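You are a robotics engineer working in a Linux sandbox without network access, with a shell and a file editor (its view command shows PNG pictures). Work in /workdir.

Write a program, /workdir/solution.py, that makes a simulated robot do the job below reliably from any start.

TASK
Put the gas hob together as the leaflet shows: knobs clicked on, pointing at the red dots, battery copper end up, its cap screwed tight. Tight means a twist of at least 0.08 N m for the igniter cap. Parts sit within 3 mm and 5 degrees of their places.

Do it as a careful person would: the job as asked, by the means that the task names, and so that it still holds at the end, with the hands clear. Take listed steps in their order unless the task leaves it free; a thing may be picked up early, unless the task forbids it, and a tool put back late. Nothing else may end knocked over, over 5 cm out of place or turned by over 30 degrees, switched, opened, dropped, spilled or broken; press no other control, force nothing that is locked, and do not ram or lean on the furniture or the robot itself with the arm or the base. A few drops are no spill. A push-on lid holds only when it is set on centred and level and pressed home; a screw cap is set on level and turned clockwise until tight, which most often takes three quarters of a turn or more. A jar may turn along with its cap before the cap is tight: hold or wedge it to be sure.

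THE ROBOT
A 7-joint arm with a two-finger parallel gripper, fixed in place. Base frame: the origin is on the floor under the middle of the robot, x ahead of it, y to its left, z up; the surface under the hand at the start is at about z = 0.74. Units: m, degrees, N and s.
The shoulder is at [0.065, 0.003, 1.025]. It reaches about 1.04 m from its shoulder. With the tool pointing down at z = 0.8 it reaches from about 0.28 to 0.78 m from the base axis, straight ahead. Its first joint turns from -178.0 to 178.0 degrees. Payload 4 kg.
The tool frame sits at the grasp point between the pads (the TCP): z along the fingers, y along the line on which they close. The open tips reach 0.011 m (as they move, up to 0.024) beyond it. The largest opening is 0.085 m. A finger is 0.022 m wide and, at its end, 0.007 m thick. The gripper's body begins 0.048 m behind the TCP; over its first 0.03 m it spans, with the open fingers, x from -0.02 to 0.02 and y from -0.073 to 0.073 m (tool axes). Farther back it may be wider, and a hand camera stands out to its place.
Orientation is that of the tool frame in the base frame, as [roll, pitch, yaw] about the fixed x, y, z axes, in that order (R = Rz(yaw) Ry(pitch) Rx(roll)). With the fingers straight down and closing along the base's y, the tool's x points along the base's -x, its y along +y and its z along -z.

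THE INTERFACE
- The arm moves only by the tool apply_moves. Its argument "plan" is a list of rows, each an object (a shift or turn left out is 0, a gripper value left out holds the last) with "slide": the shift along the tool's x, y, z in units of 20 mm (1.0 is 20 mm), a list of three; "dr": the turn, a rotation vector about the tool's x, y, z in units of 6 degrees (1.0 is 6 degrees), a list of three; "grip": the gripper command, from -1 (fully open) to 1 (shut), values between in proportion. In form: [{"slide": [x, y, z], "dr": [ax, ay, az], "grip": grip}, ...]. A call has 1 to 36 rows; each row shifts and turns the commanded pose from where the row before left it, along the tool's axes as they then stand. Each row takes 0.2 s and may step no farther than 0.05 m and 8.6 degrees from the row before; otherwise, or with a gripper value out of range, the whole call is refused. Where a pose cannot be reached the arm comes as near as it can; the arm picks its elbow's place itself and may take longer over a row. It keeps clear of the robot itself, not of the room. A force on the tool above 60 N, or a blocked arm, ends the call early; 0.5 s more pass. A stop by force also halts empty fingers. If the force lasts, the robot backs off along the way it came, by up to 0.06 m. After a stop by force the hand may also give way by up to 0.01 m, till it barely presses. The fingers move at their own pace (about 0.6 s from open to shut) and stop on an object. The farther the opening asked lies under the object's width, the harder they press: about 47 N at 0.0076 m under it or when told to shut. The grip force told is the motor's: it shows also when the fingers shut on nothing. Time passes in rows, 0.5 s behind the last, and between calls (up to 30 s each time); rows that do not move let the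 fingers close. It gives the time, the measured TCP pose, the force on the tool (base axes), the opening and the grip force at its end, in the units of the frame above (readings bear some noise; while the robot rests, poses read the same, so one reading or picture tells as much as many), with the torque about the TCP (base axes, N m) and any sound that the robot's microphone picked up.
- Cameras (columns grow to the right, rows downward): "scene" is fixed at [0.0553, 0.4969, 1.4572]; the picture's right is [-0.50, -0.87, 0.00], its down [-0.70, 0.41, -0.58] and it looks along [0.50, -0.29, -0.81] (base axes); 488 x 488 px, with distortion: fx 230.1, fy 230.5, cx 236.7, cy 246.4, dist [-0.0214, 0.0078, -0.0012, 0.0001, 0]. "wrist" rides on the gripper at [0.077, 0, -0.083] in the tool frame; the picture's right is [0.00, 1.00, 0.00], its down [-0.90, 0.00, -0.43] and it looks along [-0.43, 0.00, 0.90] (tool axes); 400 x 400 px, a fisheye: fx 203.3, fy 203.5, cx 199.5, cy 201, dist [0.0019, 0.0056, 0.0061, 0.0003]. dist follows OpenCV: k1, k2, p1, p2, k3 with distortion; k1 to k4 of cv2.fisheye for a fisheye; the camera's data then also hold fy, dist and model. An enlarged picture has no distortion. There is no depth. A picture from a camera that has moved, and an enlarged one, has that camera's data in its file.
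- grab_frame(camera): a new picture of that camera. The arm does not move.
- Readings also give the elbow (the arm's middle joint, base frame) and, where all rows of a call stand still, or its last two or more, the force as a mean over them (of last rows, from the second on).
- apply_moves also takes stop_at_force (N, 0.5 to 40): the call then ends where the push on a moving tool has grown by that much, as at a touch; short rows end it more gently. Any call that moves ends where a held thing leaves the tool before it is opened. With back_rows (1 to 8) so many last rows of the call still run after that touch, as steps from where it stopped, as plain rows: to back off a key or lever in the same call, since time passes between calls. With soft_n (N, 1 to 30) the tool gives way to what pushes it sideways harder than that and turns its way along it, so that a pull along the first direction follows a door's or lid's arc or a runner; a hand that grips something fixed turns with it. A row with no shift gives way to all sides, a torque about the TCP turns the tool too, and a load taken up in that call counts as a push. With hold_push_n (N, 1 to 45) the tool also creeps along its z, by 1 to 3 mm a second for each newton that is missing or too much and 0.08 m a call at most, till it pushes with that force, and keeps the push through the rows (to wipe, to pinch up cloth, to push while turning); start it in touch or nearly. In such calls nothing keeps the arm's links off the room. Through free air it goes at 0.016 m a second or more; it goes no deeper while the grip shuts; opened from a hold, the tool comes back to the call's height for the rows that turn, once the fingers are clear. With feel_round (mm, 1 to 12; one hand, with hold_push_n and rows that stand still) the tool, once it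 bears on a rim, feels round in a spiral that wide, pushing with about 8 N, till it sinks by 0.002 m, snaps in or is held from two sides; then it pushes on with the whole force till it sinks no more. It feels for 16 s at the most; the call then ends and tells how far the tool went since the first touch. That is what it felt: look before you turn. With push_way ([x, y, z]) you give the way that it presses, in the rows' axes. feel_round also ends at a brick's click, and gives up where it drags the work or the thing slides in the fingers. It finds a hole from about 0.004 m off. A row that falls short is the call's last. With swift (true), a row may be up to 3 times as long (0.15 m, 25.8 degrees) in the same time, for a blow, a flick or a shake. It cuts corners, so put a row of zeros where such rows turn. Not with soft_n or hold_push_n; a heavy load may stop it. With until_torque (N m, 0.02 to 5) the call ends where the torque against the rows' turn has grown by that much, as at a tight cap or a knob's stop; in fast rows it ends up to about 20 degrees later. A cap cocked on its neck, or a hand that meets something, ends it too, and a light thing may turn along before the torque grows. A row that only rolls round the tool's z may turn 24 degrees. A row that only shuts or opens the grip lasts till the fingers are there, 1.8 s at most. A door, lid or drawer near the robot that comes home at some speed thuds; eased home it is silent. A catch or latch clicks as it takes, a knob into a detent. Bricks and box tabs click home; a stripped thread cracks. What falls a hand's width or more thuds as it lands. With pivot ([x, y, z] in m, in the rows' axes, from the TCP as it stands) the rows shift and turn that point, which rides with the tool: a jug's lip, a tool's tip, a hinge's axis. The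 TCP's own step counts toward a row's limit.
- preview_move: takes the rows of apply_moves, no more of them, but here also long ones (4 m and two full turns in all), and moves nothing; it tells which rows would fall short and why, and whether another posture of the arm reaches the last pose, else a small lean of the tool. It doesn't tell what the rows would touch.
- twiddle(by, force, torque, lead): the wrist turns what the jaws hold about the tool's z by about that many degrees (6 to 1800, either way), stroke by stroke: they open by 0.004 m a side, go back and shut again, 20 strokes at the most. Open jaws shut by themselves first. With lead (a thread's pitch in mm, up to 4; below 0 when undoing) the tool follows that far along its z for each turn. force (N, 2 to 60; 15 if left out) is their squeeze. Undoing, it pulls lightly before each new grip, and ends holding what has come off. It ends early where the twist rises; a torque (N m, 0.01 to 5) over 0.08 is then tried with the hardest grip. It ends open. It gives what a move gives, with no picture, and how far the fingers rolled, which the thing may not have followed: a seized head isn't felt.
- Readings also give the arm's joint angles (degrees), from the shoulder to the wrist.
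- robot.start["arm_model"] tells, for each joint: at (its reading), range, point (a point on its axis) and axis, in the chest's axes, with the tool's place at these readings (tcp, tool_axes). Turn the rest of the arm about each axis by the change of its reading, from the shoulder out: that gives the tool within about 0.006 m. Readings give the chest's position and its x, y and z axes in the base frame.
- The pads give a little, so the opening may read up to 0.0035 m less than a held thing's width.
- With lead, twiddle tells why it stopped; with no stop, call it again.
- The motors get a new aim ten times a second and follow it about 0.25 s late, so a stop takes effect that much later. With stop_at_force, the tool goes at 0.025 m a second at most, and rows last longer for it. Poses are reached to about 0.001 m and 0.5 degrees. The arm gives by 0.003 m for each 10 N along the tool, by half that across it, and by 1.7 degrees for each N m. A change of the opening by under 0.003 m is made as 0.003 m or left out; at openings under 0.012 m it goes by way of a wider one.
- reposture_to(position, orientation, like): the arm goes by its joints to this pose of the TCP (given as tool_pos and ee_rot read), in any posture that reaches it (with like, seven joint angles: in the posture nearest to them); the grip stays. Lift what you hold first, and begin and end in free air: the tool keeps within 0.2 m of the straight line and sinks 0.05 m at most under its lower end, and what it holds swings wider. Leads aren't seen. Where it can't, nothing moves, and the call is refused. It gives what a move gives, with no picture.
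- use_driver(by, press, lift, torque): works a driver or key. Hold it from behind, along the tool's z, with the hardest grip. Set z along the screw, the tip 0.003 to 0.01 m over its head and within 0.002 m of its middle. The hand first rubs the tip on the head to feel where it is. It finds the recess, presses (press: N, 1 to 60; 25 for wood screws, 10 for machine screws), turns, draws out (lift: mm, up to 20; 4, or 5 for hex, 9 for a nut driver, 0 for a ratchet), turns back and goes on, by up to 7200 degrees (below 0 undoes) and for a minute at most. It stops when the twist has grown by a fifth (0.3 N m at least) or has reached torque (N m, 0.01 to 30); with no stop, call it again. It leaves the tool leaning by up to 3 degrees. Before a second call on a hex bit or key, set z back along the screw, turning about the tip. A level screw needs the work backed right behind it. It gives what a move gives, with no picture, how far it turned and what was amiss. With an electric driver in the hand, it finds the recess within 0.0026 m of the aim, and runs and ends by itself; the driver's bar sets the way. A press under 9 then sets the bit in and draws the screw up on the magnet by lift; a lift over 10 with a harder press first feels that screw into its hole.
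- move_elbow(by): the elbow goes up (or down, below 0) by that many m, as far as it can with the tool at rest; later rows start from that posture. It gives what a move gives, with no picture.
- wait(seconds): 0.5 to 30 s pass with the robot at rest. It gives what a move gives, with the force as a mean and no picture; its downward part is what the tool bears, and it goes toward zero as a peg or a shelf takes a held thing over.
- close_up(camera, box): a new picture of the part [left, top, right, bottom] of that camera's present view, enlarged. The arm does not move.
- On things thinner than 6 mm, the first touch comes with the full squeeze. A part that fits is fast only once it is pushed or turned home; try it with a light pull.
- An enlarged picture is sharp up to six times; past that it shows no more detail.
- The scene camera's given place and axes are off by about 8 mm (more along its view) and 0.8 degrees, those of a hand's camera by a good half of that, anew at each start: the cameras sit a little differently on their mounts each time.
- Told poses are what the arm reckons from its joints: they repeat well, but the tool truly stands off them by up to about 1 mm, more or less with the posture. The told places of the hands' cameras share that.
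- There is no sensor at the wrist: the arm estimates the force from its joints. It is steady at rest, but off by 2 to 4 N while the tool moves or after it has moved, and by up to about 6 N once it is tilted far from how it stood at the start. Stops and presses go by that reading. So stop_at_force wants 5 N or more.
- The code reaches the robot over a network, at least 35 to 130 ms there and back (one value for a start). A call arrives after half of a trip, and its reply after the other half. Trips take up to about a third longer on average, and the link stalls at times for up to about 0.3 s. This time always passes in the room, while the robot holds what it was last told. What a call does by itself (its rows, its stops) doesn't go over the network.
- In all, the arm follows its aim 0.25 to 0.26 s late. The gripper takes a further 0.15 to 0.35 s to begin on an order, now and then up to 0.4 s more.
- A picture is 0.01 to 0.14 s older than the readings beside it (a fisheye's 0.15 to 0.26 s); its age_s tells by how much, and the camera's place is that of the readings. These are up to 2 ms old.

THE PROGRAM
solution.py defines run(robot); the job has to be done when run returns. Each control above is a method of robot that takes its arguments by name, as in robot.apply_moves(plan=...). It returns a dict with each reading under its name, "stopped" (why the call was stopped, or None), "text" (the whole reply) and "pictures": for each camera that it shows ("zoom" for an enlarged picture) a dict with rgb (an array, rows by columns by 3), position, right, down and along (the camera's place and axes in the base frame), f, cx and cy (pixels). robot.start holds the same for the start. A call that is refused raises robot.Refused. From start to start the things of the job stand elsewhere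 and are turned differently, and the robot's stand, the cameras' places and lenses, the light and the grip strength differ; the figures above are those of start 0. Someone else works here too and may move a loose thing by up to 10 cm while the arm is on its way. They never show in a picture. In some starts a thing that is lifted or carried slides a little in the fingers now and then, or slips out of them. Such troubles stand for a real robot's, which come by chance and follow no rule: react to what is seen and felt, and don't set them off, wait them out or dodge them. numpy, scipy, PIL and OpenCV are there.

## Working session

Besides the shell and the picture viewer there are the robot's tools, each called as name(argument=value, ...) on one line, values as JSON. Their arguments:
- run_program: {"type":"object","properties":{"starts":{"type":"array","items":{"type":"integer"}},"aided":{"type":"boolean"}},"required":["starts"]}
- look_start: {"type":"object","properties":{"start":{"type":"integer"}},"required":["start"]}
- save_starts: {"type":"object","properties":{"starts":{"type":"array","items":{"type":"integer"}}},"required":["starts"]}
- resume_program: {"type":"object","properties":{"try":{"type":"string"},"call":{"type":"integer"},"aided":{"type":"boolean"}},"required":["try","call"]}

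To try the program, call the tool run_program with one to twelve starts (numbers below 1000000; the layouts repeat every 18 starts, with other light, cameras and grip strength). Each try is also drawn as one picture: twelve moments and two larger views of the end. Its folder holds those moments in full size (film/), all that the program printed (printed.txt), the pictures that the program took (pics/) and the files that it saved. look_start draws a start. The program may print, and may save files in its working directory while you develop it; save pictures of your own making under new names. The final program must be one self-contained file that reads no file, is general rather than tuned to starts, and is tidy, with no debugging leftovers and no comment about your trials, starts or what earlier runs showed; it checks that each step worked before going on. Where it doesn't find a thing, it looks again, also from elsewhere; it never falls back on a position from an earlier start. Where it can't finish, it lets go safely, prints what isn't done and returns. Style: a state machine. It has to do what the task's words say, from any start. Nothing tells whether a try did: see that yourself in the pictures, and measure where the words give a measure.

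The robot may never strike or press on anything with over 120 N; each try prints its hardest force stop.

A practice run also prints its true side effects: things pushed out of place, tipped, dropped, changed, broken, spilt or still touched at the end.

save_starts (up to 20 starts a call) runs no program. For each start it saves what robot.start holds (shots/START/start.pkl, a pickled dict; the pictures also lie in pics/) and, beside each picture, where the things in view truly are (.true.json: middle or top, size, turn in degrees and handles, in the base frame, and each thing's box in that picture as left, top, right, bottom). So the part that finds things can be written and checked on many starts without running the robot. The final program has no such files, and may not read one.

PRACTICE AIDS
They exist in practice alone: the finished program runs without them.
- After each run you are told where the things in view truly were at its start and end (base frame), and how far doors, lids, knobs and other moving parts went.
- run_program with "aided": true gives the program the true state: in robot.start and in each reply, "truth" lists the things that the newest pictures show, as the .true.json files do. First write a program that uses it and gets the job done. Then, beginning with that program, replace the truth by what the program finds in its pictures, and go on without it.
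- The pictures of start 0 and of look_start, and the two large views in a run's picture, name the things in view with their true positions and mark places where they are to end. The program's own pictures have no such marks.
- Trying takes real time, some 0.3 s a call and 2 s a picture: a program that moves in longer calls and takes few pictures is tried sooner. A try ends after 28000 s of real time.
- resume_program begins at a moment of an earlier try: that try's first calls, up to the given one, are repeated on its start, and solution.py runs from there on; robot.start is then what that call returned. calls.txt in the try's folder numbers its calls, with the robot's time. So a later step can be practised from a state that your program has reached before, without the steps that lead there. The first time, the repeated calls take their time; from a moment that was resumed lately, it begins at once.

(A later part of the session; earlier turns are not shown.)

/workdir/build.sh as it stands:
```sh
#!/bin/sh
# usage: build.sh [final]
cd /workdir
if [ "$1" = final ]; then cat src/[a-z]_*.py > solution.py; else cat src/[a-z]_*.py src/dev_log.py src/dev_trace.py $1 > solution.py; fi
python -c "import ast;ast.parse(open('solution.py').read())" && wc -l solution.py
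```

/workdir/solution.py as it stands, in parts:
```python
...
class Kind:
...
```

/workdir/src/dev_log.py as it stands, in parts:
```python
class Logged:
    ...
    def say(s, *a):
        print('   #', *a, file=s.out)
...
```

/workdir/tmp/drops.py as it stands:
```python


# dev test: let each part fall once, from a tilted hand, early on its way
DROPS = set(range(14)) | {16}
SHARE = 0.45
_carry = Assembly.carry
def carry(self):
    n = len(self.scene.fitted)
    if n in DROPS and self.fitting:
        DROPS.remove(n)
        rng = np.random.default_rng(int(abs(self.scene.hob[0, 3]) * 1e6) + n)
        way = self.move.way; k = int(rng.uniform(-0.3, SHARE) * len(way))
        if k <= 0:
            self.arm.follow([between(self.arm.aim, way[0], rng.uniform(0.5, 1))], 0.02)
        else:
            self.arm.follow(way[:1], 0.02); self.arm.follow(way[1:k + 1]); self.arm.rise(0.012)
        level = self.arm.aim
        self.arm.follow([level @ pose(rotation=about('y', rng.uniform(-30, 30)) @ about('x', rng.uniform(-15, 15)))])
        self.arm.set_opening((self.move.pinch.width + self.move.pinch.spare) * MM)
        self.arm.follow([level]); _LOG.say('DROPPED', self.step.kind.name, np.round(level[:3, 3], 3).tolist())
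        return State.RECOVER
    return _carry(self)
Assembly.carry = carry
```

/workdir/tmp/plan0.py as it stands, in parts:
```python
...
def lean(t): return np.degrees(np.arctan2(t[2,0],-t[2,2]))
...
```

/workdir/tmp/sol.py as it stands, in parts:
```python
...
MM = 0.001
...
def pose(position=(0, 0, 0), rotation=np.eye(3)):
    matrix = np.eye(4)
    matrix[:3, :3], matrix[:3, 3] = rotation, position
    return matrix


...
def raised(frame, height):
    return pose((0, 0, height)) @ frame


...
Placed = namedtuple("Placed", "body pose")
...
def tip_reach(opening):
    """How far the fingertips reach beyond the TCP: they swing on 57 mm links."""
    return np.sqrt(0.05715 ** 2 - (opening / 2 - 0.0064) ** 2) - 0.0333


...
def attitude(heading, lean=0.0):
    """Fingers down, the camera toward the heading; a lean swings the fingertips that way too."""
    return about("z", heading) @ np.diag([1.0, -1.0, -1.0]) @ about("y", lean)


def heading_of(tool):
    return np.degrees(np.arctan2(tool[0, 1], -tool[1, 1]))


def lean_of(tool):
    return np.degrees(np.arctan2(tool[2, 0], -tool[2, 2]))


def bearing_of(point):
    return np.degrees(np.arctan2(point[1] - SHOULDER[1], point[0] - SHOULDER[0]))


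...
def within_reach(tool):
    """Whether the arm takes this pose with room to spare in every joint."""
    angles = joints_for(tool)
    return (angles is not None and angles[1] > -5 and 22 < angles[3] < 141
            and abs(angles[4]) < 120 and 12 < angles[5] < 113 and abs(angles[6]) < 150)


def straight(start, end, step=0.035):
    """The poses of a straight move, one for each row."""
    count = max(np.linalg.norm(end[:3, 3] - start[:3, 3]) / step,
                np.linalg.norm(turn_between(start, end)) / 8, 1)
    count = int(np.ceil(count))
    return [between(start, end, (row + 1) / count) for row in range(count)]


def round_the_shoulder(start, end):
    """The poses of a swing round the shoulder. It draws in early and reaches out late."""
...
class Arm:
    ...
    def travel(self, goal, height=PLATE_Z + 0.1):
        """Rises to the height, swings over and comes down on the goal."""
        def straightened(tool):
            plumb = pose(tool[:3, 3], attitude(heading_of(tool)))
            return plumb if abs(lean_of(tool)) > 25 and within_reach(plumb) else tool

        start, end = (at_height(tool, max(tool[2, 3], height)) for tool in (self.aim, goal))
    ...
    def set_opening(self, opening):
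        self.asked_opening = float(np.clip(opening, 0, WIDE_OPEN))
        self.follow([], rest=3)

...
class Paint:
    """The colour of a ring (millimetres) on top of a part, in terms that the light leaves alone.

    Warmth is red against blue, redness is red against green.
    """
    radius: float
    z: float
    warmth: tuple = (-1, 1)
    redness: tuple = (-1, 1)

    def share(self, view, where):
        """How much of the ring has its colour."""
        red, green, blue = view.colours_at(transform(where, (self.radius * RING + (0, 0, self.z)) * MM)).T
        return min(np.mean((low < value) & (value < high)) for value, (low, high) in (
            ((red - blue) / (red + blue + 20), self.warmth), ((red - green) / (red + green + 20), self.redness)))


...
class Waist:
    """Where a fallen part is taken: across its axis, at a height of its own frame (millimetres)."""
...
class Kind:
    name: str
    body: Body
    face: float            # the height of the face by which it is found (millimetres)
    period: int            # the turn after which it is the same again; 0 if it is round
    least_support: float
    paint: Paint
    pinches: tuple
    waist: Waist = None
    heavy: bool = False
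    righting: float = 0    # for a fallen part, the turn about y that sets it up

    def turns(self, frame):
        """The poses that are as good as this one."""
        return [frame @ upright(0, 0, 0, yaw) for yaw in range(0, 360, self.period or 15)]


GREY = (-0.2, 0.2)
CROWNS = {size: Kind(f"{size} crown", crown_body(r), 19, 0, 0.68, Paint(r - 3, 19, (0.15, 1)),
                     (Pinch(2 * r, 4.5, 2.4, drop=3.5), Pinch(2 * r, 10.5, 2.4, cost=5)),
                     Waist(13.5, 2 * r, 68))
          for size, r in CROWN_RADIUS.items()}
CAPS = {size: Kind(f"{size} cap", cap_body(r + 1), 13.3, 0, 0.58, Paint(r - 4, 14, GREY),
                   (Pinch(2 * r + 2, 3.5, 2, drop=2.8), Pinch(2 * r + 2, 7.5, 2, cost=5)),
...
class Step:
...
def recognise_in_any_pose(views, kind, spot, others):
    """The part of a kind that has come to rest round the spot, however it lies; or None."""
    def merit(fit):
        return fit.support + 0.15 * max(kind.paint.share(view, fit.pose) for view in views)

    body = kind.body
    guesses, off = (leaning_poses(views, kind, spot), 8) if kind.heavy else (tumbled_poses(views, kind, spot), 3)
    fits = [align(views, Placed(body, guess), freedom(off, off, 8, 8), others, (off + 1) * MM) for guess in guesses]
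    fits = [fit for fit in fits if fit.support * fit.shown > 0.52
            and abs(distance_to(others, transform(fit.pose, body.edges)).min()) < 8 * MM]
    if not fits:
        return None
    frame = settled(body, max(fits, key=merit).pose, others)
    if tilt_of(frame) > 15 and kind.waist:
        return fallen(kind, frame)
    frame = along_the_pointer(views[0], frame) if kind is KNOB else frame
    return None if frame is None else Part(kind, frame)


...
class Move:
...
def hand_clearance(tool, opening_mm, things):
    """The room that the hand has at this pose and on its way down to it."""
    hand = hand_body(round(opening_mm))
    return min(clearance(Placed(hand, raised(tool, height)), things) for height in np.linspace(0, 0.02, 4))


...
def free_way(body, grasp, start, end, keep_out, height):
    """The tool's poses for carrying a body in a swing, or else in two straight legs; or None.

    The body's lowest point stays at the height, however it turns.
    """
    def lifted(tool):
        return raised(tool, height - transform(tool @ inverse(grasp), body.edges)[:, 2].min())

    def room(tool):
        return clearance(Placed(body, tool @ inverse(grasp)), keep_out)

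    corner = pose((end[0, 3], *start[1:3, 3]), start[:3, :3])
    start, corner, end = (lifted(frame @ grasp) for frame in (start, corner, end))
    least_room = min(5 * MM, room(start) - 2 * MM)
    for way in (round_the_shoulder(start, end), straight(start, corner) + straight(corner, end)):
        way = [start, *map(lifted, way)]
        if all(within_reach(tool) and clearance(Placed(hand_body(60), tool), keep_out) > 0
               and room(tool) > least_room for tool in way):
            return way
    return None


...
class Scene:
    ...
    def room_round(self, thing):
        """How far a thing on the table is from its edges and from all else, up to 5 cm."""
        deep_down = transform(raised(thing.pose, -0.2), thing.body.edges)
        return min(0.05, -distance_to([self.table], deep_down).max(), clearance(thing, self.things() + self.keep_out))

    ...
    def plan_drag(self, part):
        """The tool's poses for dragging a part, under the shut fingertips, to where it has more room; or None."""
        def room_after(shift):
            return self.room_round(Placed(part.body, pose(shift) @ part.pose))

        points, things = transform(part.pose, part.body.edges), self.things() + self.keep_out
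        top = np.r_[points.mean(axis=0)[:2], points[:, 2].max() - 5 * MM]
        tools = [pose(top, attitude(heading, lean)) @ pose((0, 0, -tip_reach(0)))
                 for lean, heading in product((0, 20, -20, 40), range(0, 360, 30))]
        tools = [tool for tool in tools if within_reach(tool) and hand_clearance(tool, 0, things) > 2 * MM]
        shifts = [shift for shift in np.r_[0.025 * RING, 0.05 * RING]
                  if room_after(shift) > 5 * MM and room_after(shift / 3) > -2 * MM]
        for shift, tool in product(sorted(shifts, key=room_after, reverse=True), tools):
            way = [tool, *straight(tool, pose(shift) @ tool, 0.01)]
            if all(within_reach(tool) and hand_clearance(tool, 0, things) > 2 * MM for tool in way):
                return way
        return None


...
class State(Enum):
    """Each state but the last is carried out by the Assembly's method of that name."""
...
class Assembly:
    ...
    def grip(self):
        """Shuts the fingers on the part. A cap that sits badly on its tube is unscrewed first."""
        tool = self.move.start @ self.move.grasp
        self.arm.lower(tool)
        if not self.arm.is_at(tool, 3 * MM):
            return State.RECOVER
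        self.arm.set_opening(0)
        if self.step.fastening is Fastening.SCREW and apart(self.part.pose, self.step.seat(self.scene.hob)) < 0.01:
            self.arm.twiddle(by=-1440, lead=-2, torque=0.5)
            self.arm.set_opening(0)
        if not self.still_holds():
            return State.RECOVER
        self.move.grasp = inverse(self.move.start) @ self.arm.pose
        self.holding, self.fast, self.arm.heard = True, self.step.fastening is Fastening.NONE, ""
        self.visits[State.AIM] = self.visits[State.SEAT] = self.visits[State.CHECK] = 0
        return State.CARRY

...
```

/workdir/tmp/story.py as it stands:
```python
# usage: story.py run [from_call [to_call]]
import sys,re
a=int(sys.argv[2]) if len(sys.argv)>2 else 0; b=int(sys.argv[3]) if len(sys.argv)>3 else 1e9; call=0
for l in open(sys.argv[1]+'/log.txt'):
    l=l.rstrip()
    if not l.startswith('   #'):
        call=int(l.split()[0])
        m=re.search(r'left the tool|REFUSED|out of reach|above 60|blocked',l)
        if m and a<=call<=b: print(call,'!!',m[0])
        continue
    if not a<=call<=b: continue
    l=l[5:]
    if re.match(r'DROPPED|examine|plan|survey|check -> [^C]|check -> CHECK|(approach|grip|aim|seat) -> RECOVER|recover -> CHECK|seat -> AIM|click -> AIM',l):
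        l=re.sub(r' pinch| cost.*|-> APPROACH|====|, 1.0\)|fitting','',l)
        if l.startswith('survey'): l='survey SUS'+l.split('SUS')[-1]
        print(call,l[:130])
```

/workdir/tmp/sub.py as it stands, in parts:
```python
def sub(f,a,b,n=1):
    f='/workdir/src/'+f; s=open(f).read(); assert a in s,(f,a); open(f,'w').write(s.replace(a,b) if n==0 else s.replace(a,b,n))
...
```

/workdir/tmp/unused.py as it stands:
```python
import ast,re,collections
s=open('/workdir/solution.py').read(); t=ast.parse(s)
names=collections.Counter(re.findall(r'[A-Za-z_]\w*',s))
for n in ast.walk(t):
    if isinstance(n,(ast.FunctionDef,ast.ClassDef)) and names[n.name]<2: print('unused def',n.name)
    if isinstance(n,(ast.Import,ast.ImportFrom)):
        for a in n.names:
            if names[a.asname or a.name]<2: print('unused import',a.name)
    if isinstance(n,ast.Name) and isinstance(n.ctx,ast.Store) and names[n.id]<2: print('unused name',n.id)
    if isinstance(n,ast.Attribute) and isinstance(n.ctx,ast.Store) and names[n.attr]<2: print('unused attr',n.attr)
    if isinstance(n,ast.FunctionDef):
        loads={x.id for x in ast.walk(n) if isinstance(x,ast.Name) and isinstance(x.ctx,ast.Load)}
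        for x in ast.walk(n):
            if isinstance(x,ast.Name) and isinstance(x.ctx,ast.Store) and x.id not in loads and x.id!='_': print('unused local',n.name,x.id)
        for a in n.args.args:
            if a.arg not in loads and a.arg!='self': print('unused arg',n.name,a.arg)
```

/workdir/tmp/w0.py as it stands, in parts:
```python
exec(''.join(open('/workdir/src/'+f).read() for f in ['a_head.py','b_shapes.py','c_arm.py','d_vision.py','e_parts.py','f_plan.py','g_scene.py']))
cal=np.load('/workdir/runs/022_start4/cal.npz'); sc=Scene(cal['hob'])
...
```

```bash
cd /workdir && cat > tmp/ed.py <<'EOF'
exec(open('/workdir/tmp/sub.py').read())
sub('f_plan.py','''    """The tool's poses for carrying a body in a swing, or else in two straight legs; or None.

    The body's lowest point stays at the height, however it turns.
''','''    """The tool's poses for carrying a body with its lowest point at the height; or None.

    It goes in a swing, or in two straight legs, or in a swing that leaves the lean for last.
''')
sub('f_plan.py','''    least_room = min(5 * MM, room(start) - 2 * MM)
    for way in (round_the_shoulder(start, end), straight(start, corner) + straight(corner, end)):
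''','''    least_room = min(5 * MM, room(start) - 2 * MM)
    for way in (round_the_shoulder(start, end), straight(start, corner) + straight(corner, end),
                round_the_shoulder(start, plumb(end)) + straight(plumb(end), end)):
''')
sub('c_arm.py','''def bearing_of(point):''','''def plumb(tool):
    """The same pose without its lean."""
    return pose(tool[:3, 3], attitude(heading_of(tool)))


def bearing_of(point):''')
sub('c_arm.py','''            plumb = pose(tool[:3, 3], attitude(heading_of(tool)))
            return plumb if abs(lean_of(tool)) > 25 and within_reach(plumb) else tool
''','''            return plumb(tool) if abs(lean_of(tool)) > 25 and within_reach(plumb(tool)) else tool
''')
# colour test
sub('e_parts.py','''    def merit(fit):
        return fit.support + 0.15 * max(kind.paint.share(view, fit.pose) for view in views)

''','''    def painted(fit):
        return max(kind.paint.share(view, fit.pose) for view in views)

''')
sub('e_parts.py','''    fits = [fit for fit in fits if fit.support * fit.shown > 0.52
''','''    fits = [fit for fit in fits if fit.support * fit.shown > 0.52 and (painted(fit) > 0.4 or not kind.paint.all_over)
''')
sub('e_parts.py','''max(fits, key=merit).pose''','''max(fits, key=lambda fit: fit.support + 0.15 * painted(fit)).pose''')
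sub('e_parts.py','''    redness: tuple = (-1, 1)

''','''    redness: tuple = (-1, 1)
    all_over: bool = False     # whether the colour shows however the part lies

''')
sub('e_parts.py','''Paint(r - 3, 19, (0.15, 1)),''','''Paint(r - 3, 19, (0.15, 1), all_over=True),''')
sub('e_parts.py','''Paint(r - 4, 14, GREY),''','''Paint(r - 4, 14, GREY, all_over=True),''')
# stance for dragging
sub('e_parts.py','''    righting: float = 0    # for a fallen part''','''    stance: float = 0      # the opening at which the fingertips stand on it, not in its bore (millimetres)
    righting: float = 0    # for a fallen part''')
sub('e_parts.py','''                     Waist(13.5, 2 * r, 68))''','''                     Waist(13.5, 2 * r, 68), stance=2 * r - 24)''')
sub('g_scene.py','''dragging a part, under the shut fingertips, to where''','''dragging a part, under the fingertips, to where''')
sub('g_scene.py','''            return self.room_round(Placed(part.body, pose(shift) @ part.pose))

''','''            return self.room_round(Placed(part.body, pose(shift) @ part.pose))

        def free(tool):
            return within_reach(tool) and hand_clearance(tool, part.kind.stance, things) > 2 * MM

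''')
sub('g_scene.py','''pose((0, 0, -tip_reach(0)))''','''pose((0, 0, -tip_reach(part.kind.stance * MM)))''')
sub('g_scene.py','''        tools = [tool for tool in tools if within_reach(tool) and hand_clearance(tool, 0, things) > 2 * MM]
''','')
sub('g_scene.py','''reverse=True), tools):''','''reverse=True), filter(free, tools)):''')
sub('g_scene.py','''            if all(within_reach(tool) and hand_clearance(tool, 0, things) > 2 * MM for tool in way):''','''            if all(map(free, way)):''')
sub('h_job.py','''        self.arm.set_opening(0)
        if self.arm.travel(raised(way[0], 0.04)''','''        self.arm.set_opening(self.part.kind.stance * MM)
        if self.arm.travel(raised(way[0], 0.04)''')
EOF
python tmp/ed.py && ./build.sh final && awk 'length>120' solution.py; python tmp/unused.py; cp solution.py tmp/sol.py; cd tmp; time timeout 500 python r1.py; grep -n -A8 "def crown_body" ../solution.py; grep -n -A8 "def cap_body" ../solution.py
```

```text
1601 solution.py
0 (np.float64(16.24847385402678), array([0.379, 0.34 , 0.768]), np.float64(-75.0), np.float64(58.00000000000001))
3 (np.float64(16.254469555782894), array([0.379, 0.34 , 0.768]), np.float64(-72.0), np.float64(58.00000000000001))
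6 (np.float64(16.25353236501067), array([0.379, 0.34 , 0.768]), np.float64(-83.99999999999999), np.float64(58.00000000000001))
9 (np.float64(16.248277227568686), array([0.379, 0.34 , 0.768]), np.float64(-81.00000000000001), np.float64(58.00000000000001))
12 (np.float64(16.24650114677126), array([0.379, 0.34 , 0.768]), np.float64(-78.00000000000001), np.float64(58.00000000000001))
12
[0.46 0.37] 44 3 False False
[0.46 0.34] 40 3 True True
[0.46 0.31] 35 8 True True
[0.43 0.34] 34 7 True True
[0.46 0.28] 28 13 True True
[0.43 0.31] 26 0 False False
[0.4  0.34] 26 15 True True
[0.43 0.28] 1 0 False False
[0.4  0.31] 0 0 False False
[0.37 0.34] 0 0 False False
[0.4  0.28] 0 0 False False
[0.37 0.31] 0 0 False False
240:def crown_body(r):
241-    bore = r - 11.65
242-    return Body([disc(r, 12, 19, bore=r - 6.6), disc(r, 8, 12, bore=bore), disc(r - 8, 0, 8, bore=bore)],
243-                [disc(r, 8.3, 19), circle(r - 5.6, 19), circle(r - 6.6, 18), disc(bore, 0, 12), circle(r - 8, 0)])
244-
245-
246-def cap_body(r):
247-    return Body([disc(r, 6, 12.7), disc(r - 1.6, 6, 14), disc(r - 9, 0, 6)],
248-                [disc(r, 7.3, 12.7), circle(r - 1.6, 14), circle(r - 9, 0)], 1.5)
246:def cap_body(r):
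247-    return Body([disc(r, 6, 12.7), disc(r - 1.6, 6, 14), disc(r - 9, 0, 6)],
248-                [disc(r, 7.3, 12.7), circle(r - 1.6, 14), circle(r - 9, 0)], 1.5)
249-
250-
251-def battery_body():
252-    return Body([disc(7, 0.3, 35.8), disc(7, 35.8, 48.4), circle(2.8, 50.2)],
253-                spacing=1.0, sides=disc(7, 1, 48))
254-
real	0m18.449s
user	0m17.439s
sys	0m0.723s
```

```bash
cd /workdir
ls -t tmp/*.py | head -20; grep -l -i "drag" tmp/*.py; tail -25 runs/034_start18/solution.py 2>/dev/null; ls runs/034_start18
```

```text
tmp/sol.py
tmp/ed.py
tmp/r3.py
tmp/r2.py
tmp/ex2.py
tmp/r1.py
tmp/res_gen.py
tmp/g3.py
tmp/g2b.py
tmp/g2.py
tmp/g1.py
tmp/gdrop.py
tmp/unused.py
tmp/slips.py
tmp/dragtest.py
tmp/ex1.py
tmp/story.py
tmp/drops.py
tmp/su1.py
tmp/su2.py
tmp/dragtest.py
tmp/ed.py
tmp/sol.py
            m = self.move; x = '==== %s at %s fitting %s pinch w%s yaw%s lean %d cost %.1f' % (self.part.kind.name + ('/%d' % self.part.kind.righting if self.part.kind.righting else ''), np.round(self.part.pose[:3, 3], 3).tolist(), self.fitting, m.pinch.width, m.pinch.yaw, round(np.degrees(np.arctan2(m.grasp[2, 0], -m.grasp[2, 2]))), m.cost)
        if name in ('seat', 'click', 'screw'): x = 'height left %.1f' % self.height_left()
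        if name in ('survey', 'search'): x = [(p.kind.name, p.kind.righting, *np.round(p.pose[:3, 3], 3).tolist(), round(float(p.quality), 2)) for p in self.scene.loose if name == 'survey' or p.kind.name == self.step.kind.name], 'SUS', [np.round(p.pose[:3, 3], 3).tolist() for p in self.scene.suspects]
        if name == 'examine': p = self.part; x = p and (p.kind.name, round(p.kind.righting), round(tilt_of(p.body.frame)) if p.kind.righting else round(tilt_of(p.pose)), *np.round(p.pose[:3, 3], 3).tolist(), round(float(p.quality), 2))
        if name == 'calibrate': np.savez('cal.npz', hob=self.scene.hob, mount=self.eye.mount)
        _LOG.say(name, '->', r.name, '%.1fs' % (time.process_time() - t), x)
        return r
    setattr(Assembly, name, outer)
for _n in [s.name.lower() for s in State if s is not State.DONE] + ['measure_held']: _wrap(_n)

def run(robot):
    global _LOG
    _LOG = Logged(robot)
    Assembly(_LOG).run()
_plan = Assembly.plan
_SEEN = set()
def plan(self):
    k = (len(self.scene.fitted))
    if k in (0, 3, 4, 7, 10) and k not in _SEEN:
        _SEEN.add(k); self.move = None
        way = self.scene.plan_drag(self.part)
        _LOG.say('DRAGTEST', self.part.kind.name, np.round(self.part.pose[:3, 3], 3).tolist(), way and (np.round(way[0][:3, 3], 3).tolist(), np.round(way[-1][:3, 3], 3).tolist(), round(lean_of(way[0]))))
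        return State.DRAG
    return _plan(self)
Assembly.plan = plan
cal.npz
calls.txt
film
film.png
log.txt
pics
printed.txt
solution.py
views.jsonl
```

```bash
cd /workdir && cat tmp/drops.py | sed 's/^DROPS = .*/DROPS = set(range(6))/' > tmp/d8.py && cat >> tmp/d8.py <<'EOF'
_plan = Assembly.plan
_SEEN = set()
def plan(self):
    k = (len(self.scene.fitted), bool(self.part.kind.righting))
    if k[0] >= 6: return State.FINISH
    if k in ((0, False), (3, False), (0, True), (2, True), (3, True)) and k not in _SEEN:
        _SEEN.add(k); self.move = None
        way = self.scene.plan_drag(self.part)
        _LOG.say('DROPPED-not: DRAGTEST', self.part.kind.name, np.round(self.part.pose[:3, 3], 3).tolist(), way and (np.round(way[0][:3, 3], 3).tolist(), np.round(way[-1][:3, 3], 3).tolist(), round(lean_of(way[0]))))
        return State.DRAG
    return _plan(self)
Assembly.plan = plan
EOF
./build.sh tmp/d8.py
```

```text
1704 solution.py
```

run_program(starts=[45,48])

```text
start 45: the program ran to its end; ended at 848 s after 317 calls; force stops 0; side effects: none; picture: runs/044_start45/film.png
truly, at the start (base frame, m): large burner crown middle [0.33, 0.255, 0.749], turned -44.0 degrees; large burner cap middle [0.444, -0.457, 0.747], turned -92.0 degrees; medium burner crown middle [0.427, 0.582, 0.749], turned -166.0 degrees; medium burner cap middle [0.452, -0.349, 0.747], turned -95.0 degrees; small burner crown middle [0.403, 0.501, 0.749], turned 81.0 degrees; small burner cap middle [0.326, -0.287, 0.747], turned -100.0 degrees; medium burner crown middle [0.437, 0.259, 0.749], turned -35.0 degrees; medium burner cap middle [0.355, -0.447, 0.747], turned -113.0 degrees; pan grate middle [0.684, 0.325, 0.761], turned -89.0 degrees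; pan grate middle [0.68, -0.455, 0.761], turned -71.0 degrees; coffee pot trivet middle [0.41, -0.585, 0.746], turned 3.0 degrees; igniter battery middle [0.539, -0.656, 0.765], turned 130.0 degrees; hob knob middle [0.388, 0.421, 0.751], turned -165.0 degrees; hob knob middle [0.485, 0.449, 0.751], turned -130.0 degrees; hob knob middle [0.536, 0.582, 0.751], turned 5.0 degrees; hob knob middle [0.498, 0.521, 0.751], turned 125.0 degrees
truly, at the end (base frame, m): large burner crown middle [0.477, 0.095, 0.821], turned -70.0 degrees; large burner cap middle [0.478, 0.095, 0.832], turned -41.0 degrees; medium burner crown middle [0.624, -0.105, 0.821], turned 118.0 degrees; medium burner cap middle [0.623, 0.096, 0.832], turned 90.0 degrees; small burner crown middle [0.477, -0.105, 0.821], turned 3.0 degrees; small burner cap middle [0.326, -0.287, 0.747], turned -100.0 degrees; medium burner crown middle [0.623, 0.095, 0.821], turned 24.0 degrees; medium burner cap middle [0.355, -0.447, 0.747], turned -113.0 degrees; pan grate middle [0.684, 0.325, 0.761], turned -89.0 degrees; pan grate middle [0.68, -0.455, 0.761], turned -71.0 degrees; coffee pot trivet middle [0.41, -0.585, 0.746], turned 3.0 degrees; igniter battery middle [0.539, -0.656, 0.765], turned 130.0 degrees; hob knob middle [0.388, 0.421, 0.751], turned -165.0 degrees; hob knob middle [0.475, 0.502, 0.751], turned -30.0 degrees; hob knob middle [0.536, 0.582, 0.751], turned 5.0 degrees; hob knob middle [0.501, 0.525, 0.751], turned 126.0 degrees
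The large crown has slipped out of the fingers.
The medium crown has slipped out of the fingers.
The medium crown has slipped out of the fingers.
The small crown has slipped out of the fingers.
The large cap has slipped out of the fingers.
The medium cap has slipped out of the fingers.
Not done: medium cap, small cap, battery, igniter cap, knob, knob, knob, knob, grate, grate, trivet

start 48: the program ran to its end; ended at 795 s after 312 calls; force stops 0; side effects: none; picture: runs/044_start48/film.png
truly, at the start (base frame, m): large burner crown middle [0.44, 0.607, 0.749], turned 107.0 degrees; large burner cap middle [0.456, -0.412, 0.747], turned -103.0 degrees; medium burner crown middle [0.344, 0.613, 0.749], turned -74.0 degrees; medium burner cap middle [0.275, -0.266, 0.747], turned -93.0 degrees; small burner crown middle [0.305, 0.537, 0.749], turned 113.0 degrees; small burner cap middle [0.28, -0.384, 0.747], turned 123.0 degrees; medium burner crown middle [0.286, 0.128, 0.749], turned 107.0 degrees; medium burner cap middle [0.405, -0.322, 0.747], turned -147.0 degrees; pan grate middle [0.714, 0.481, 0.761], turned -153.0 degrees; pan grate middle [0.677, -0.417, 0.761], turned -72.0 degrees; coffee pot trivet middle [0.342, -0.53, 0.746], turned 100.0 degrees; igniter battery middle [0.523, -0.605, 0.765], turned 16.0 degrees; hob knob middle [0.376, 0.372, 0.751], turned -102.0 degrees; hob knob middle [0.304, 0.402, 0.751], turned -113.0 degrees; hob knob middle [0.479, 0.361, 0.751], turned -33.0 degrees; hob knob middle [0.405, 0.499, 0.751], turned -66.0 degrees
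truly, at the end (base frame, m): large burner crown middle [0.427, 0.145, 0.821], turned 94.0 degrees; large burner cap middle [0.427, 0.145, 0.832], turned -73.0 degrees; medium burner crown middle [0.573, -0.055, 0.821], turned 60.0 degrees; medium burner cap middle [0.275, -0.266, 0.747], turned -93.0 degrees; small burner crown middle [0.427, -0.055, 0.821], turned 30.0 degrees; small burner cap middle [0.28, -0.384, 0.747], turned 123.0 degrees; medium burner crown middle [0.574, 0.145, 0.821], turned 116.0 degrees; medium burner cap middle [0.573, 0.146, 0.832], turned -88.0 degrees; pan grate middle [0.714, 0.481, 0.761], turned -153.0 degrees; pan grate middle [0.677, -0.417, 0.761], turned -72.0 degrees; coffee pot trivet middle [0.342, -0.53, 0.746], turned 100.0 degrees; igniter battery middle [0.523, -0.605, 0.765], turned 16.0 degrees; hob knob middle [0.376, 0.372, 0.751], turned -102.0 degrees; hob knob middle [0.304, 0.402, 0.751], turned -113.0 degrees; hob knob middle [0.479, 0.361, 0.751], turned -33.0 degrees; hob knob middle [0.405, 0.499, 0.751], turned -66.0 degrees
The large crown has slipped out of the fingers.
The medium crown has slipped out of the fingers.
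The medium crown has slipped out of the fingers.
The small crown has slipped out of the fingers.
The large cap has slipped out of the fingers.
The medium cap has slipped out of the fingers.
Not done: medium cap, small cap, battery, igniter cap, knob, knob, knob, knob, grate, grate, trivet
```

```bash
cd /workdir; for s in 45 48; do echo == $s; python tmp/story.py runs/044_start$s | cut -c1-150; done
```

```text
== 45
32 survey SUS', [])
35 DROPPED-not: DRAGTEST large crown [0.33, 0.255, 0.74] ([0.33, 0.255, 0.777], [0.355, 0.298, 0.777], 0)
49 examine -> PLAN 7.4s ('large crown', 0, 0, 0.355, 0.293, 0.74
49 plan  1.4s  large crown at [0.355, 0.293, 0.74]  True w60 yaw0 lean 0
57 DROPPED large crown [0.355, 0.293, 0.864]
65 examine -> PLAN 7.5s ('large crown', 0, 0, 0.358, 0.274, 0.74
65 plan  1.4s  large crown at [0.358, 0.274, 0.74]  True w60 yaw0 lean 0
78 plan  1.6s  medium crown at [0.437, 0.259, 0.74]  True w52 yaw0 lean 0
86 DROPPED medium crown [0.438, 0.259, 0.843]
94 examine -> PLAN 10.7s ('medium crown', 0, 0, 0.396, 0.239, 0.74
94 plan  1.5s  medium crown at [0.396, 0.239, 0.74]  True w52 yaw0 lean 0
107 plan  1.3s  medium crown at [0.427, 0.582, 0.74]  True w52 yaw0 lean 0
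109 approach -> RECOVER 0.1s
118 examine -> PLAN 8.7s ('medium crown', 0, 0, 0.354, 0.598, 0.74
118 plan  1.2s  medium crown at [0.354, 0.598, 0.74]  True w52 yaw0 lean 0
123 !! left the tool
128 DROPPED medium crown [0.457, 0.467, 0.883]
138 examine -> CHOOSE 9.5s None
144 examine -> PLAN 8.9s ('medium crown', 0, 0, 0.358, 0.597, 0.74
144 plan  1.2s  medium crown at [0.358, 0.597, 0.74]  True w52 yaw0 lean 0
158 DROPPED-not: DRAGTEST small crown [0.403, 0.501, 0.74] ([0.403, 0.501, 0.778], [0.38, 0.51, 0.778], 0)
170 plan  1.4s  small crown at [0.383, 0.509, 0.74]  True w42 yaw0 lean 0
180 DROPPED small crown [0.432, 0.316, 0.885]
188 examine -> CHOOSE 7.7s None
193 examine -> PLAN 8.1s ('small crown', 0, 0, 0.515, 0.447, 0.74
193 plan  1.5s  small crown at [0.515, 0.447, 0.74]  True w42 yaw0 lean 0
207 plan  1.3s  large cap at [0.444, -0.457, 0.74]  True w62 yaw0 lean 0
217 DROPPED large cap [0.451, -0.358, 0.88]
226 examine -> CHOOSE 12.3s None
232 examine -> PLAN 12.2s ('large cap', 26, 26, 0.477, -0.365, 0.74, 0.8)
232 plan  0.5s  large cap/26 at [0.477, -0.365, 0.74]  False w62 yaw180 lean 0
250 examine -> PLAN 11.0s ('large cap', 0, 0, 0.463, -0.47, 0.74
250 plan  1.3s  large cap at [0.463, -0.47, 0.74]  True w62 yaw0 lean 0
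264 plan  1.5s  medium cap at [0.443, -0.343, 0.74]  True w54 yaw0 lean 0
274 DROPPED medium cap [0.536, -0.198, 0.889]
283 examine -> PLAN 10.6s ('medium cap', 112, 180, 0.599, -0.195, 0.81, 0.8)
283 plan  1.6s  medium cap/111 at [0.599, -0.195, 0.81]  False w54 yaw0 lean 58
300 examine -> PLAN 9.9s ('medium cap', 0, 0, 0.387, 0.284, 0.74
300 plan  1.4s  medium cap at [0.387, 0.284, 0.74]  True w54 yaw0 lean 0
== 48
32 survey SUS', [])
35 DROPPED-not: DRAGTEST large crown [0.442, 0.607, 0.74] ([0.434, 0.607, 0.775], [0.459, 0.607, 0.775], 20)
47 plan  1.2s  large crown at [0.468, 0.608, 0.74]  True w60 yaw0 lean 10
53 !! out of reach
55 DROPPED large crown [0.466, 0.605, 0.844]
61 plan  1.3s  large crown at [0.462, 0.558, 0.74]  True w60 yaw0 lean 0
63 approach -> RECOVER 0.1s
69 plan  1.4s  large crown at [0.468, 0.478, 0.74]  True w60 yaw0 lean 0
82 plan  0.8s  medium crown at [0.287, 0.128, 0.74]  True w52 yaw0 lean -10
92 DROPPED medium crown [0.387, 0.114, 0.884]
98 plan  1.4s  medium crown at [0.381, 0.114, 0.81]  True w52 yaw0 lean 0
111 plan  1.2s  medium crown at [0.345, 0.614, 0.74]  True w52 yaw0 lean 0
121 DROPPED medium crown [0.463, 0.38, 0.883]
130 examine -> PLAN 9.2s ('medium crown', 112, 180, 0.377, 0.441, 0.74, 0.8)
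130 DROPPED-not: DRAGTEST medium crown [0.377, 0.441, 0.74] ([0.377, 0.441, 0.777], [0.424, 0.424, 0.777], 0)
146 examine -> PLAN 9.1s ('medium crown', 112, 180, 0.417, 0.431, 0.74, 0.8)
146 plan  10.1s  medium crown/111 at [0.417, 0.431, 0.74]  False w52 yaw180 lean 0
164 examine -> PLAN 10.9s ('medium crown', 112, 180, 0.56, 0.33, 0.74, 0.8)
164 plan  1.1s  medium crown/112 at [0.56, 0.33, 0.74]  False w52 yaw0 lean 58
179 plan  1.5s  medium crown at [0.526, 0.323, 0.74]  True w52 yaw0 lean 0
192 DROPPED-not: DRAGTEST small crown [0.306, 0.537, 0.74] ([0.306, 0.537, 0.778], [0.319, 0.515, 0.778], 0)
207 examine -> PLAN 7.4s ('small crown', 0, 0, 0.317, 0.519, 0.74
207 plan  1.3s  small crown at [0.317, 0.519, 0.74]  True w42 yaw0 lean 0
217 DROPPED small crown [0.334, 0.454, 0.884]
227 examine -> CHOOSE 7.2s None
233 examine -> PLAN 7.2s ('small crown', 0, 0, 0.343, 0.611, 0.74
233 plan  1.3s  small crown at [0.343, 0.611, 0.74]  True w42 yaw0 lean 0
247 plan  1.2s  large cap at [0.455, -0.413, 0.74]  True w62 yaw0 lean 0
255 DROPPED large cap [0.455, -0.413, 0.826]
264 examine -> PLAN 10.9s ('large cap', 0, 0, 0.482, -0.396, 0.74
264 plan  1.3s  large cap at [0.482, -0.396, 0.74]  True w62 yaw0 lean 0
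278 plan  1.2s  medium cap at [0.404, -0.323, 0.74]  True w54 yaw0 lean 0
288 DROPPED medium cap [0.51, -0.15, 0.889]
296 examine -> PLAN 10.1s ('medium cap', 0, 0, 0.497, -0.147, 0.81
296 plan  1.2s  medium cap at [0.497, -0.147, 0.81]  True w54 yaw0 lean 0
```

```bash
cd /workdir && ./build.sh final && awk 'length>120' solution.py; python tmp/unused.py; cp -r src old/src_045; cp solution.py old/solution_045.py; md5sum solution.py; grep -n -i -E "open\(|_LOG|truth|start [0-9]|trial|debug" solution.py
```

```text
1601 solution.py
720d995418221f3b482bcc64c7e5d8ab  solution.py
650:    def in_the_open(cells):
661:    bare = in_the_open(on_ground & (np.indices(on_ground.shape) % 5 == 0).all(axis=0))
667:    odd = in_the_open(on_ground & ((np.linalg.norm(tints - np.median(tints[bare], axis=0), axis=-1) > 0.06)
```

run_program(starts=[106,107,108,109,110,111])

```text
start 106: the program ran to its end; ended at 757 s after 288 calls; force stops 0; side effects: none; picture: runs/045_start106/film.png
truly, at the start (base frame, m): large burner crown middle [0.33, 0.325, 0.749], turned -144.0 degrees; large burner cap middle [0.458, -0.387, 0.747], turned 178.0 degrees; medium burner crown middle [0.431, 0.314, 0.749], turned -17.0 degrees; medium burner cap middle [0.329, -0.178, 0.747], turned -89.0 degrees; small burner crown middle [0.331, 0.583, 0.749], turned -43.0 degrees; small burner cap middle [0.458, -0.298, 0.747], turned -106.0 degrees; medium burner crown middle [0.339, 0.009, 0.749], turned -22.0 degrees; medium burner cap middle [0.367, -0.377, 0.747], turned -128.0 degrees; pan grate middle [0.689, 0.371, 0.761], turned -89.0 degrees; pan grate middle [0.665, -0.397, 0.761], turned -91.0 degrees; coffee pot trivet middle [0.399, -0.523, 0.746],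 turned 52.0 degrees; igniter battery middle [0.476, -0.622, 0.765], turned 147.0 degrees; hob knob middle [0.412, 0.433, 0.751], turned -59.0 degrees; hob knob middle [0.438, 0.603, 0.751], turned -138.0 degrees; hob knob middle [0.529, 0.542, 0.751], turned 109.0 degrees; hob knob middle [0.483, 0.463, 0.751], turned 76.0 degrees
truly, at the end (base frame, m): large burner cap middle [0.479, 0.145, 0.832], turned -122.0 degrees; medium burner crown middle [0.623, 0.146, 0.821], turned -63.0 degrees; medium burner cap middle [0.623, 0.146, 0.832], turned -44.0 degrees; small burner crown middle [0.477, -0.055, 0.821], turned -101.0 degrees; small burner cap middle [0.477, -0.055, 0.832], turned -30.0 degrees; medium burner crown middle [0.623, -0.055, 0.821], turned -23.0 degrees; medium burner cap middle [0.623, -0.055, 0.832], turned -82.0 degrees; pan grate middle [0.55, 0.145, 0.831], turned -90.0 degrees; pan grate middle [0.55, -0.054, 0.831], turned -90.0 degrees; coffee pot trivet middle [0.477, -0.055, 0.85], turned 91.0 degrees; hob knob middle [0.611, -0.205, 0.824], turned -90.0 degrees; hob knob middle [0.428, -0.205, 0.824], turned -90.0 degrees; hob knob middle [0.489, -0.205, 0.824], turned -90.0 degrees; hob knob middle [0.55, -0.205, 0.824], turned -90.0 degrees; igniter cap middle [0.672, -0.205, 0.828], turned -96.0 degrees; table gas hob middle [0.561, 0.003, 0.783], turned -90.0 degrees
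The hob is put together.

start 107: the program ran to its end; ended at 911 s after 324 calls; force stops 0; side effects: none; picture: runs/045_start107/film.png
truly, at the start (base frame, m): large burner crown middle [0.239, -0.147, 0.749], turned -8.0 degrees; large burner cap middle [0.354, -0.647, 0.747], turned -81.0 degrees; medium burner crown middle [0.287, 0.193, 0.749], turned -4.0 degrees; medium burner cap middle [0.354, -0.516, 0.747], turned -115.0 degrees; small burner crown middle [0.461, 0.33, 0.749], turned 71.0 degrees; small burner cap middle [0.224, -0.552, 0.747], turned 61.0 degrees; medium burner crown middle [0.458, 0.434, 0.749], turned -88.0 degrees; medium burner cap middle [0.256, -0.653, 0.747], turned -111.0 degrees; pan grate middle [0.555, 0.18, 0.761], turned -89.0 degrees; pan grate middle [0.581, -0.633, 0.761], turned -97.0 degrees; coffee pot trivet middle [0.271, -0.8, 0.746], turned -127.0 degrees; igniter battery middle [0.446, -0.805, 0.765], turned 127.0 degrees; hob knob middle [0.331, 0.337, 0.751], turned 152.0 degrees; hob knob middle [0.373, 0.451, 0.751], turned -33.0 degrees; hob knob middle [0.361, 0.251, 0.751], turned 31.0 degrees; hob knob middle [0.614, 0.407, 0.751], turned -124.0 degrees
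truly, at the end (base frame, m): large burner crown middle [0.378, -0.055, 0.821], turned -24.0 degrees; large burner cap middle [0.378, -0.055, 0.832], turned -37.0 degrees; medium burner cap middle [0.523, -0.055, 0.832], turned -55.0 degrees; small burner cap middle [0.377, -0.255, 0.832], turned 90.0 degrees; medium burner crown middle [0.524, -0.255, 0.821], turned -162.0 degrees; medium burner cap middle [0.523, -0.255, 0.832], turned -67.0 degrees; pan grate middle [0.451, -0.054, 0.831], turned -90.0 degrees; pan grate middle [0.451, -0.255, 0.831], turned -90.0 degrees; coffee pot trivet middle [0.376, -0.255, 0.85], turned -29.0 degrees; hob knob middle [0.45, -0.405, 0.824], turned -90.0 degrees; hob knob middle [0.328, -0.405, 0.824], turned -89.0 degrees; hob knob middle [0.511, -0.405, 0.824], turned -90.0 degrees; hob knob middle [0.389, -0.405, 0.824], turned -90.0 degrees; igniter cap middle [0.572, -0.405, 0.828], turned 102.0 degrees; table gas hob middle [0.461, -0.197, 0.783], turned -90.0 degrees
The hob is put together.

start 108: the program ran to its end; ended at 914 s after 334 calls; force stops 0; side effects: none; picture: runs/045_start108/film.png
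truly, at the start (base frame, m): large burner crown middle [0.282, 0.378, 0.749], turned 8.0 degrees; large burner cap middle [0.407, -0.358, 0.747], turned -2.0 degrees; medium burner crown middle [0.375, 0.481, 0.749], turned 31.0 degrees; medium burner cap middle [0.371, -0.261, 0.747], turned 2.0 degrees; small burner crown middle [0.281, 0.263, 0.749], turned -128.0 degrees; small burner cap middle [0.287, -0.296, 0.747], turned -7.0 degrees; medium burner crown middle [0.388, 0.379, 0.749], turned -96.0 degrees; medium burner cap middle [0.327, -0.368, 0.747], turned -99.0 degrees; pan grate middle [0.611, 0.427, 0.761], turned -92.0 degrees; pan grate middle [0.611, -0.332, 0.761], turned -87.0 degrees; coffee pot trivet middle [0.484, -0.545, 0.746], turned -70.0 degrees; igniter battery middle [0.39, -0.442, 0.765], turned 93.0 degrees; hob knob middle [0.275, 0.599, 0.751], turned -63.0 degrees; hob knob middle [0.354, 0.626, 0.751], turned -180.0 degrees; hob knob middle [0.537, 0.69, 0.751], turned -9.0 degrees; hob knob middle [0.599, 0.582, 0.751], turned 147.0 degrees
truly, at the end (base frame, m): large burner crown middle [0.427, 0.195, 0.821], turned -38.0 degrees; large burner cap middle [0.428, 0.195, 0.832], turned 58.0 degrees; medium burner cap middle [0.575, 0.195, 0.832], turned 77.0 degrees; small burner crown middle [0.427, -0.005, 0.821], turned -157.0 degrees; small burner cap middle [0.427, -0.005, 0.832], turned 38.0 degrees; medium burner crown middle [0.574, 0.195, 0.821], turned -126.0 degrees; medium burner cap middle [0.574, -0.005, 0.832], turned -39.0 degrees; pan grate middle [0.5, 0.195, 0.831], turned -90.0 degrees; pan grate middle [0.501, -0.004, 0.831], turned -90.0 degrees; coffee pot trivet middle [0.428, -0.004, 0.85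], turned -30.0 degrees; hob knob middle [0.439, -0.155, 0.824], turned -90.0 degrees; hob knob middle [0.5, -0.155, 0.824], turned -90.0 degrees; hob knob middle [0.378, -0.155, 0.824], turned -90.0 degrees; hob knob middle [0.561, -0.155, 0.824], turned -90.0 degrees; igniter cap middle [0.622, -0.155, 0.828], turned 25.0 degrees; table gas hob middle [0.511, 0.053, 0.783], turned -90.0 degrees
The hob is put together.

start 109: the program ran to its end; ended at 773 s after 292 calls; force stops 0; side effects: none; picture: runs/045_start109/film.png
truly, at the start (base frame, m): large burner crown middle [0.284, 0.404, 0.749], turned -46.0 degrees; large burner cap middle [0.418, -0.344, 0.747], turned -88.0 degrees; medium burner crown middle [0.259, 0.519, 0.749], turned -146.0 degrees; medium burner cap middle [0.459, -0.25, 0.747], turned -93.0 degrees; small burner crown middle [0.456, 0.466, 0.749], turned -155.0 degrees; small burner cap middle [0.326, -0.25, 0.747], turned -137.0 degrees; medium burner crown middle [0.43, 0.363, 0.749], turned -50.0 degrees; medium burner cap middle [0.32, -0.34, 0.747], turned 31.0 degrees; pan grate middle [0.698, 0.447, 0.761], turned -99.0 degrees; pan grate middle [0.705, -0.334, 0.761], turned -85.0 degrees; coffee pot trivet middle [0.32, -0.468, 0.746], turned 68.0 degrees; igniter battery middle [0.429, -0.448, 0.765], turned -2.0 degrees; hob knob middle [0.279, 0.599, 0.751], turned -20.0 degrees; hob knob middle [0.474, 0.605, 0.751], turned -103.0 degrees; hob knob middle [0.374, 0.694, 0.751], turned 6.0 degrees; hob knob middle [0.399, 0.585, 0.751], turned 32.0 degrees
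truly, at the end (base frame, m): large burner crown middle [0.427, 0.196, 0.821], turned -91.0 degrees; large burner cap middle [0.427, 0.195, 0.832], turned -13.0 degrees; medium burner crown middle [0.572, -0.005, 0.821], turned 146.0 degrees; medium burner cap middle [0.574, 0.195, 0.832], turned -3.0 degrees; small burner crown middle [0.427, -0.005, 0.821], turned 165.0 degrees; small burner cap middle [0.427, -0.005, 0.832], turned -62.0 degrees; medium burner crown middle [0.573, 0.195, 0.821], turned -95.0 degrees; medium burner cap middle [0.573, -0.005, 0.832], turned 95.0 degrees; pan grate middle [0.501, 0.196, 0.831], turned -90.0 degrees; pan grate middle [0.501, -0.005, 0.831], turned -90.0 degrees; coffee pot trivet middle [0.428, -0.005, 0.85], turned 90.0 degrees; hob knob middle [0.439, -0.155, 0.824], turned -90.0 degrees; hob knob middle [0.5, -0.155, 0.824], turned -90.0 degrees; hob knob middle [0.378, -0.155, 0.824], turned -90.0 degrees; hob knob middle [0.561, -0.155, 0.824], turned -90.0 degrees; igniter cap middle [0.622, -0.155, 0.828], turned 177.0 degrees
The hob is put together.

start 110: the program ran to its end; ended at 752 s after 290 calls; force stops 0; side effects: none; picture: runs/045_start110/film.png
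truly, at the start (base frame, m): large burner crown middle [0.275, 0.228, 0.749], turned 177.0 degrees; large burner cap middle [0.367, -0.44, 0.747], turned -115.0 degrees; medium burner crown middle [0.263, 0.428, 0.749], turned -19.0 degrees; medium burner cap middle [0.346, -0.296, 0.747], turned -89.0 degrees; small burner crown middle [0.27, 0.319, 0.749], turned -114.0 degrees; small burner cap middle [0.292, -0.205, 0.747], turned 177.0 degrees; medium burner crown middle [0.341, 0.371, 0.749], turned -6.0 degrees; medium burner cap middle [0.272, -0.398, 0.747], turned 131.0 degrees; pan grate middle [0.618, 0.435, 0.761], turned -89.0 degrees; pan grate middle [0.627, -0.378, 0.761], turned -88.0 degrees; coffee pot trivet middle [0.333, -0.568, 0.746], turned -9.0 degrees; igniter battery middle [0.509, -0.504, 0.765], turned 121.0 degrees; hob knob middle [0.4, 0.489, 0.751], turned -79.0 degrees; hob knob middle [0.285, 0.58, 0.751], turned 33.0 degrees; hob knob middle [0.355, 0.545, 0.751], turned -175.0 degrees; hob knob middle [0.528, 0.628, 0.751], turned 103.0 degrees
truly, at the end (base frame, m): large burner cap middle [0.427, 0.145, 0.832], turned -40.0 degrees; medium burner cap middle [0.573, 0.144, 0.832], turned 2.0 degrees; small burner crown middle [0.427, -0.055, 0.821], turned 173.0 degrees; small burner cap middle [0.427, -0.055, 0.832], turned 177.0 degrees; medium burner crown middle [0.573, 0.145, 0.821], turned -48.0 degrees; medium burner cap middle [0.573, -0.055, 0.832], turned -169.0 degrees; pan grate middle [0.501, 0.145, 0.831], turned -90.0 degrees; pan grate middle [0.501, -0.055, 0.831], turned -90.0 degrees; coffee pot trivet middle [0.427, -0.055, 0.85], turned 29.0 degrees; hob knob middle [0.561, -0.205, 0.824], turned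 -90.0 degrees; hob knob middle [0.439, -0.205, 0.824], turned -90.0 degrees; hob knob middle [0.5, -0.205, 0.824], turned -90.0 degrees; hob knob middle [0.378, -0.205, 0.824], turned -90.0 degrees; igniter cap middle [0.622, -0.205, 0.828], turned -21.0 degrees; table gas hob middle [0.511, 0.003, 0.783], turned -90.0 degrees
The hob is put together.

start 111: the program ran to its end; ended at 841 s after 316 calls; force stops 0; side effects: none; picture: runs/045_start111/film.png
truly, at the start (base frame, m): large burner crown middle [0.226, 0.419, 0.749], turned 66.0 degrees; large burner cap middle [0.352, -0.336, 0.747], turned 177.0 degrees; medium burner crown middle [0.236, 0.542, 0.749], turned 165.0 degrees; medium burner cap middle [0.345, -0.253, 0.747], turned -111.0 degrees; small burner crown middle [0.22, 0.214, 0.749], turned -165.0 degrees; small burner cap middle [0.236, -0.17, 0.747], turned -91.0 degrees; medium burner crown middle [0.317, 0.429, 0.749], turned -62.0 degrees; medium burner cap middle [0.252, -0.274, 0.747], turned -94.0 degrees; pan grate middle [0.645, 0.504, 0.761], turned -80.0 degrees; pan grate middle [0.599, -0.291, 0.761], turned -98.0 degrees; coffee pot trivet middle [0.241, -0.403, 0.746], turned 1.0 degrees; igniter battery middle [0.499, -0.473, 0.765], turned -72.0 degrees; hob knob middle [0.216, 0.636, 0.751], turned 65.0 degrees; hob knob middle [0.377, 0.538, 0.751], turned 36.0 degrees; hob knob middle [0.354, 0.673, 0.751], turned -28.0 degrees; hob knob middle [0.547, 0.689, 0.751], turned 18.0 degrees
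truly, at the end (base frame, m): large burner crown middle [0.377, 0.245, 0.821], turned 4.0 degrees; large burner cap middle [0.377, 0.245, 0.832], turned -92.0 degrees; medium burner cap middle [0.524, 0.245, 0.832], turned -34.0 degrees; small burner crown middle [0.377, 0.045, 0.821], turned -169.0 degrees; small burner cap middle [0.377, 0.044, 0.832], turned -61.0 degrees; medium burner crown middle [0.524, 0.245, 0.821], turned -109.0 degrees; medium burner cap middle [0.524, 0.046, 0.832], turned -34.0 degrees; pan grate middle [0.451, 0.246, 0.831], turned -90.0 degrees; pan grate middle [0.45, 0.045, 0.831], turned -90.0 degrees; coffee pot trivet middle [0.377, 0.045, 0.85], turned 90.0 degrees; hob knob middle [0.389, -0.105, 0.824], turned -90.0 degrees; hob knob middle [0.511, -0.105, 0.824], turned -90.0 degrees; hob knob middle [0.45, -0.105, 0.824], turned -90.0 degrees; hob knob middle [0.328, -0.105, 0.824], turned -90.0 degrees; igniter cap middle [0.572, -0.105, 0.828], turned -4.0 degrees; table gas hob middle [0.461, 0.103, 0.783], turned -90.0 degrees
The medium cap has slipped out of the fingers.
The hob is put together.
```

```bash
cd /workdir; md5sum solution.py
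```

```text
720d995418221f3b482bcc64c7e5d8ab  solution.py
```

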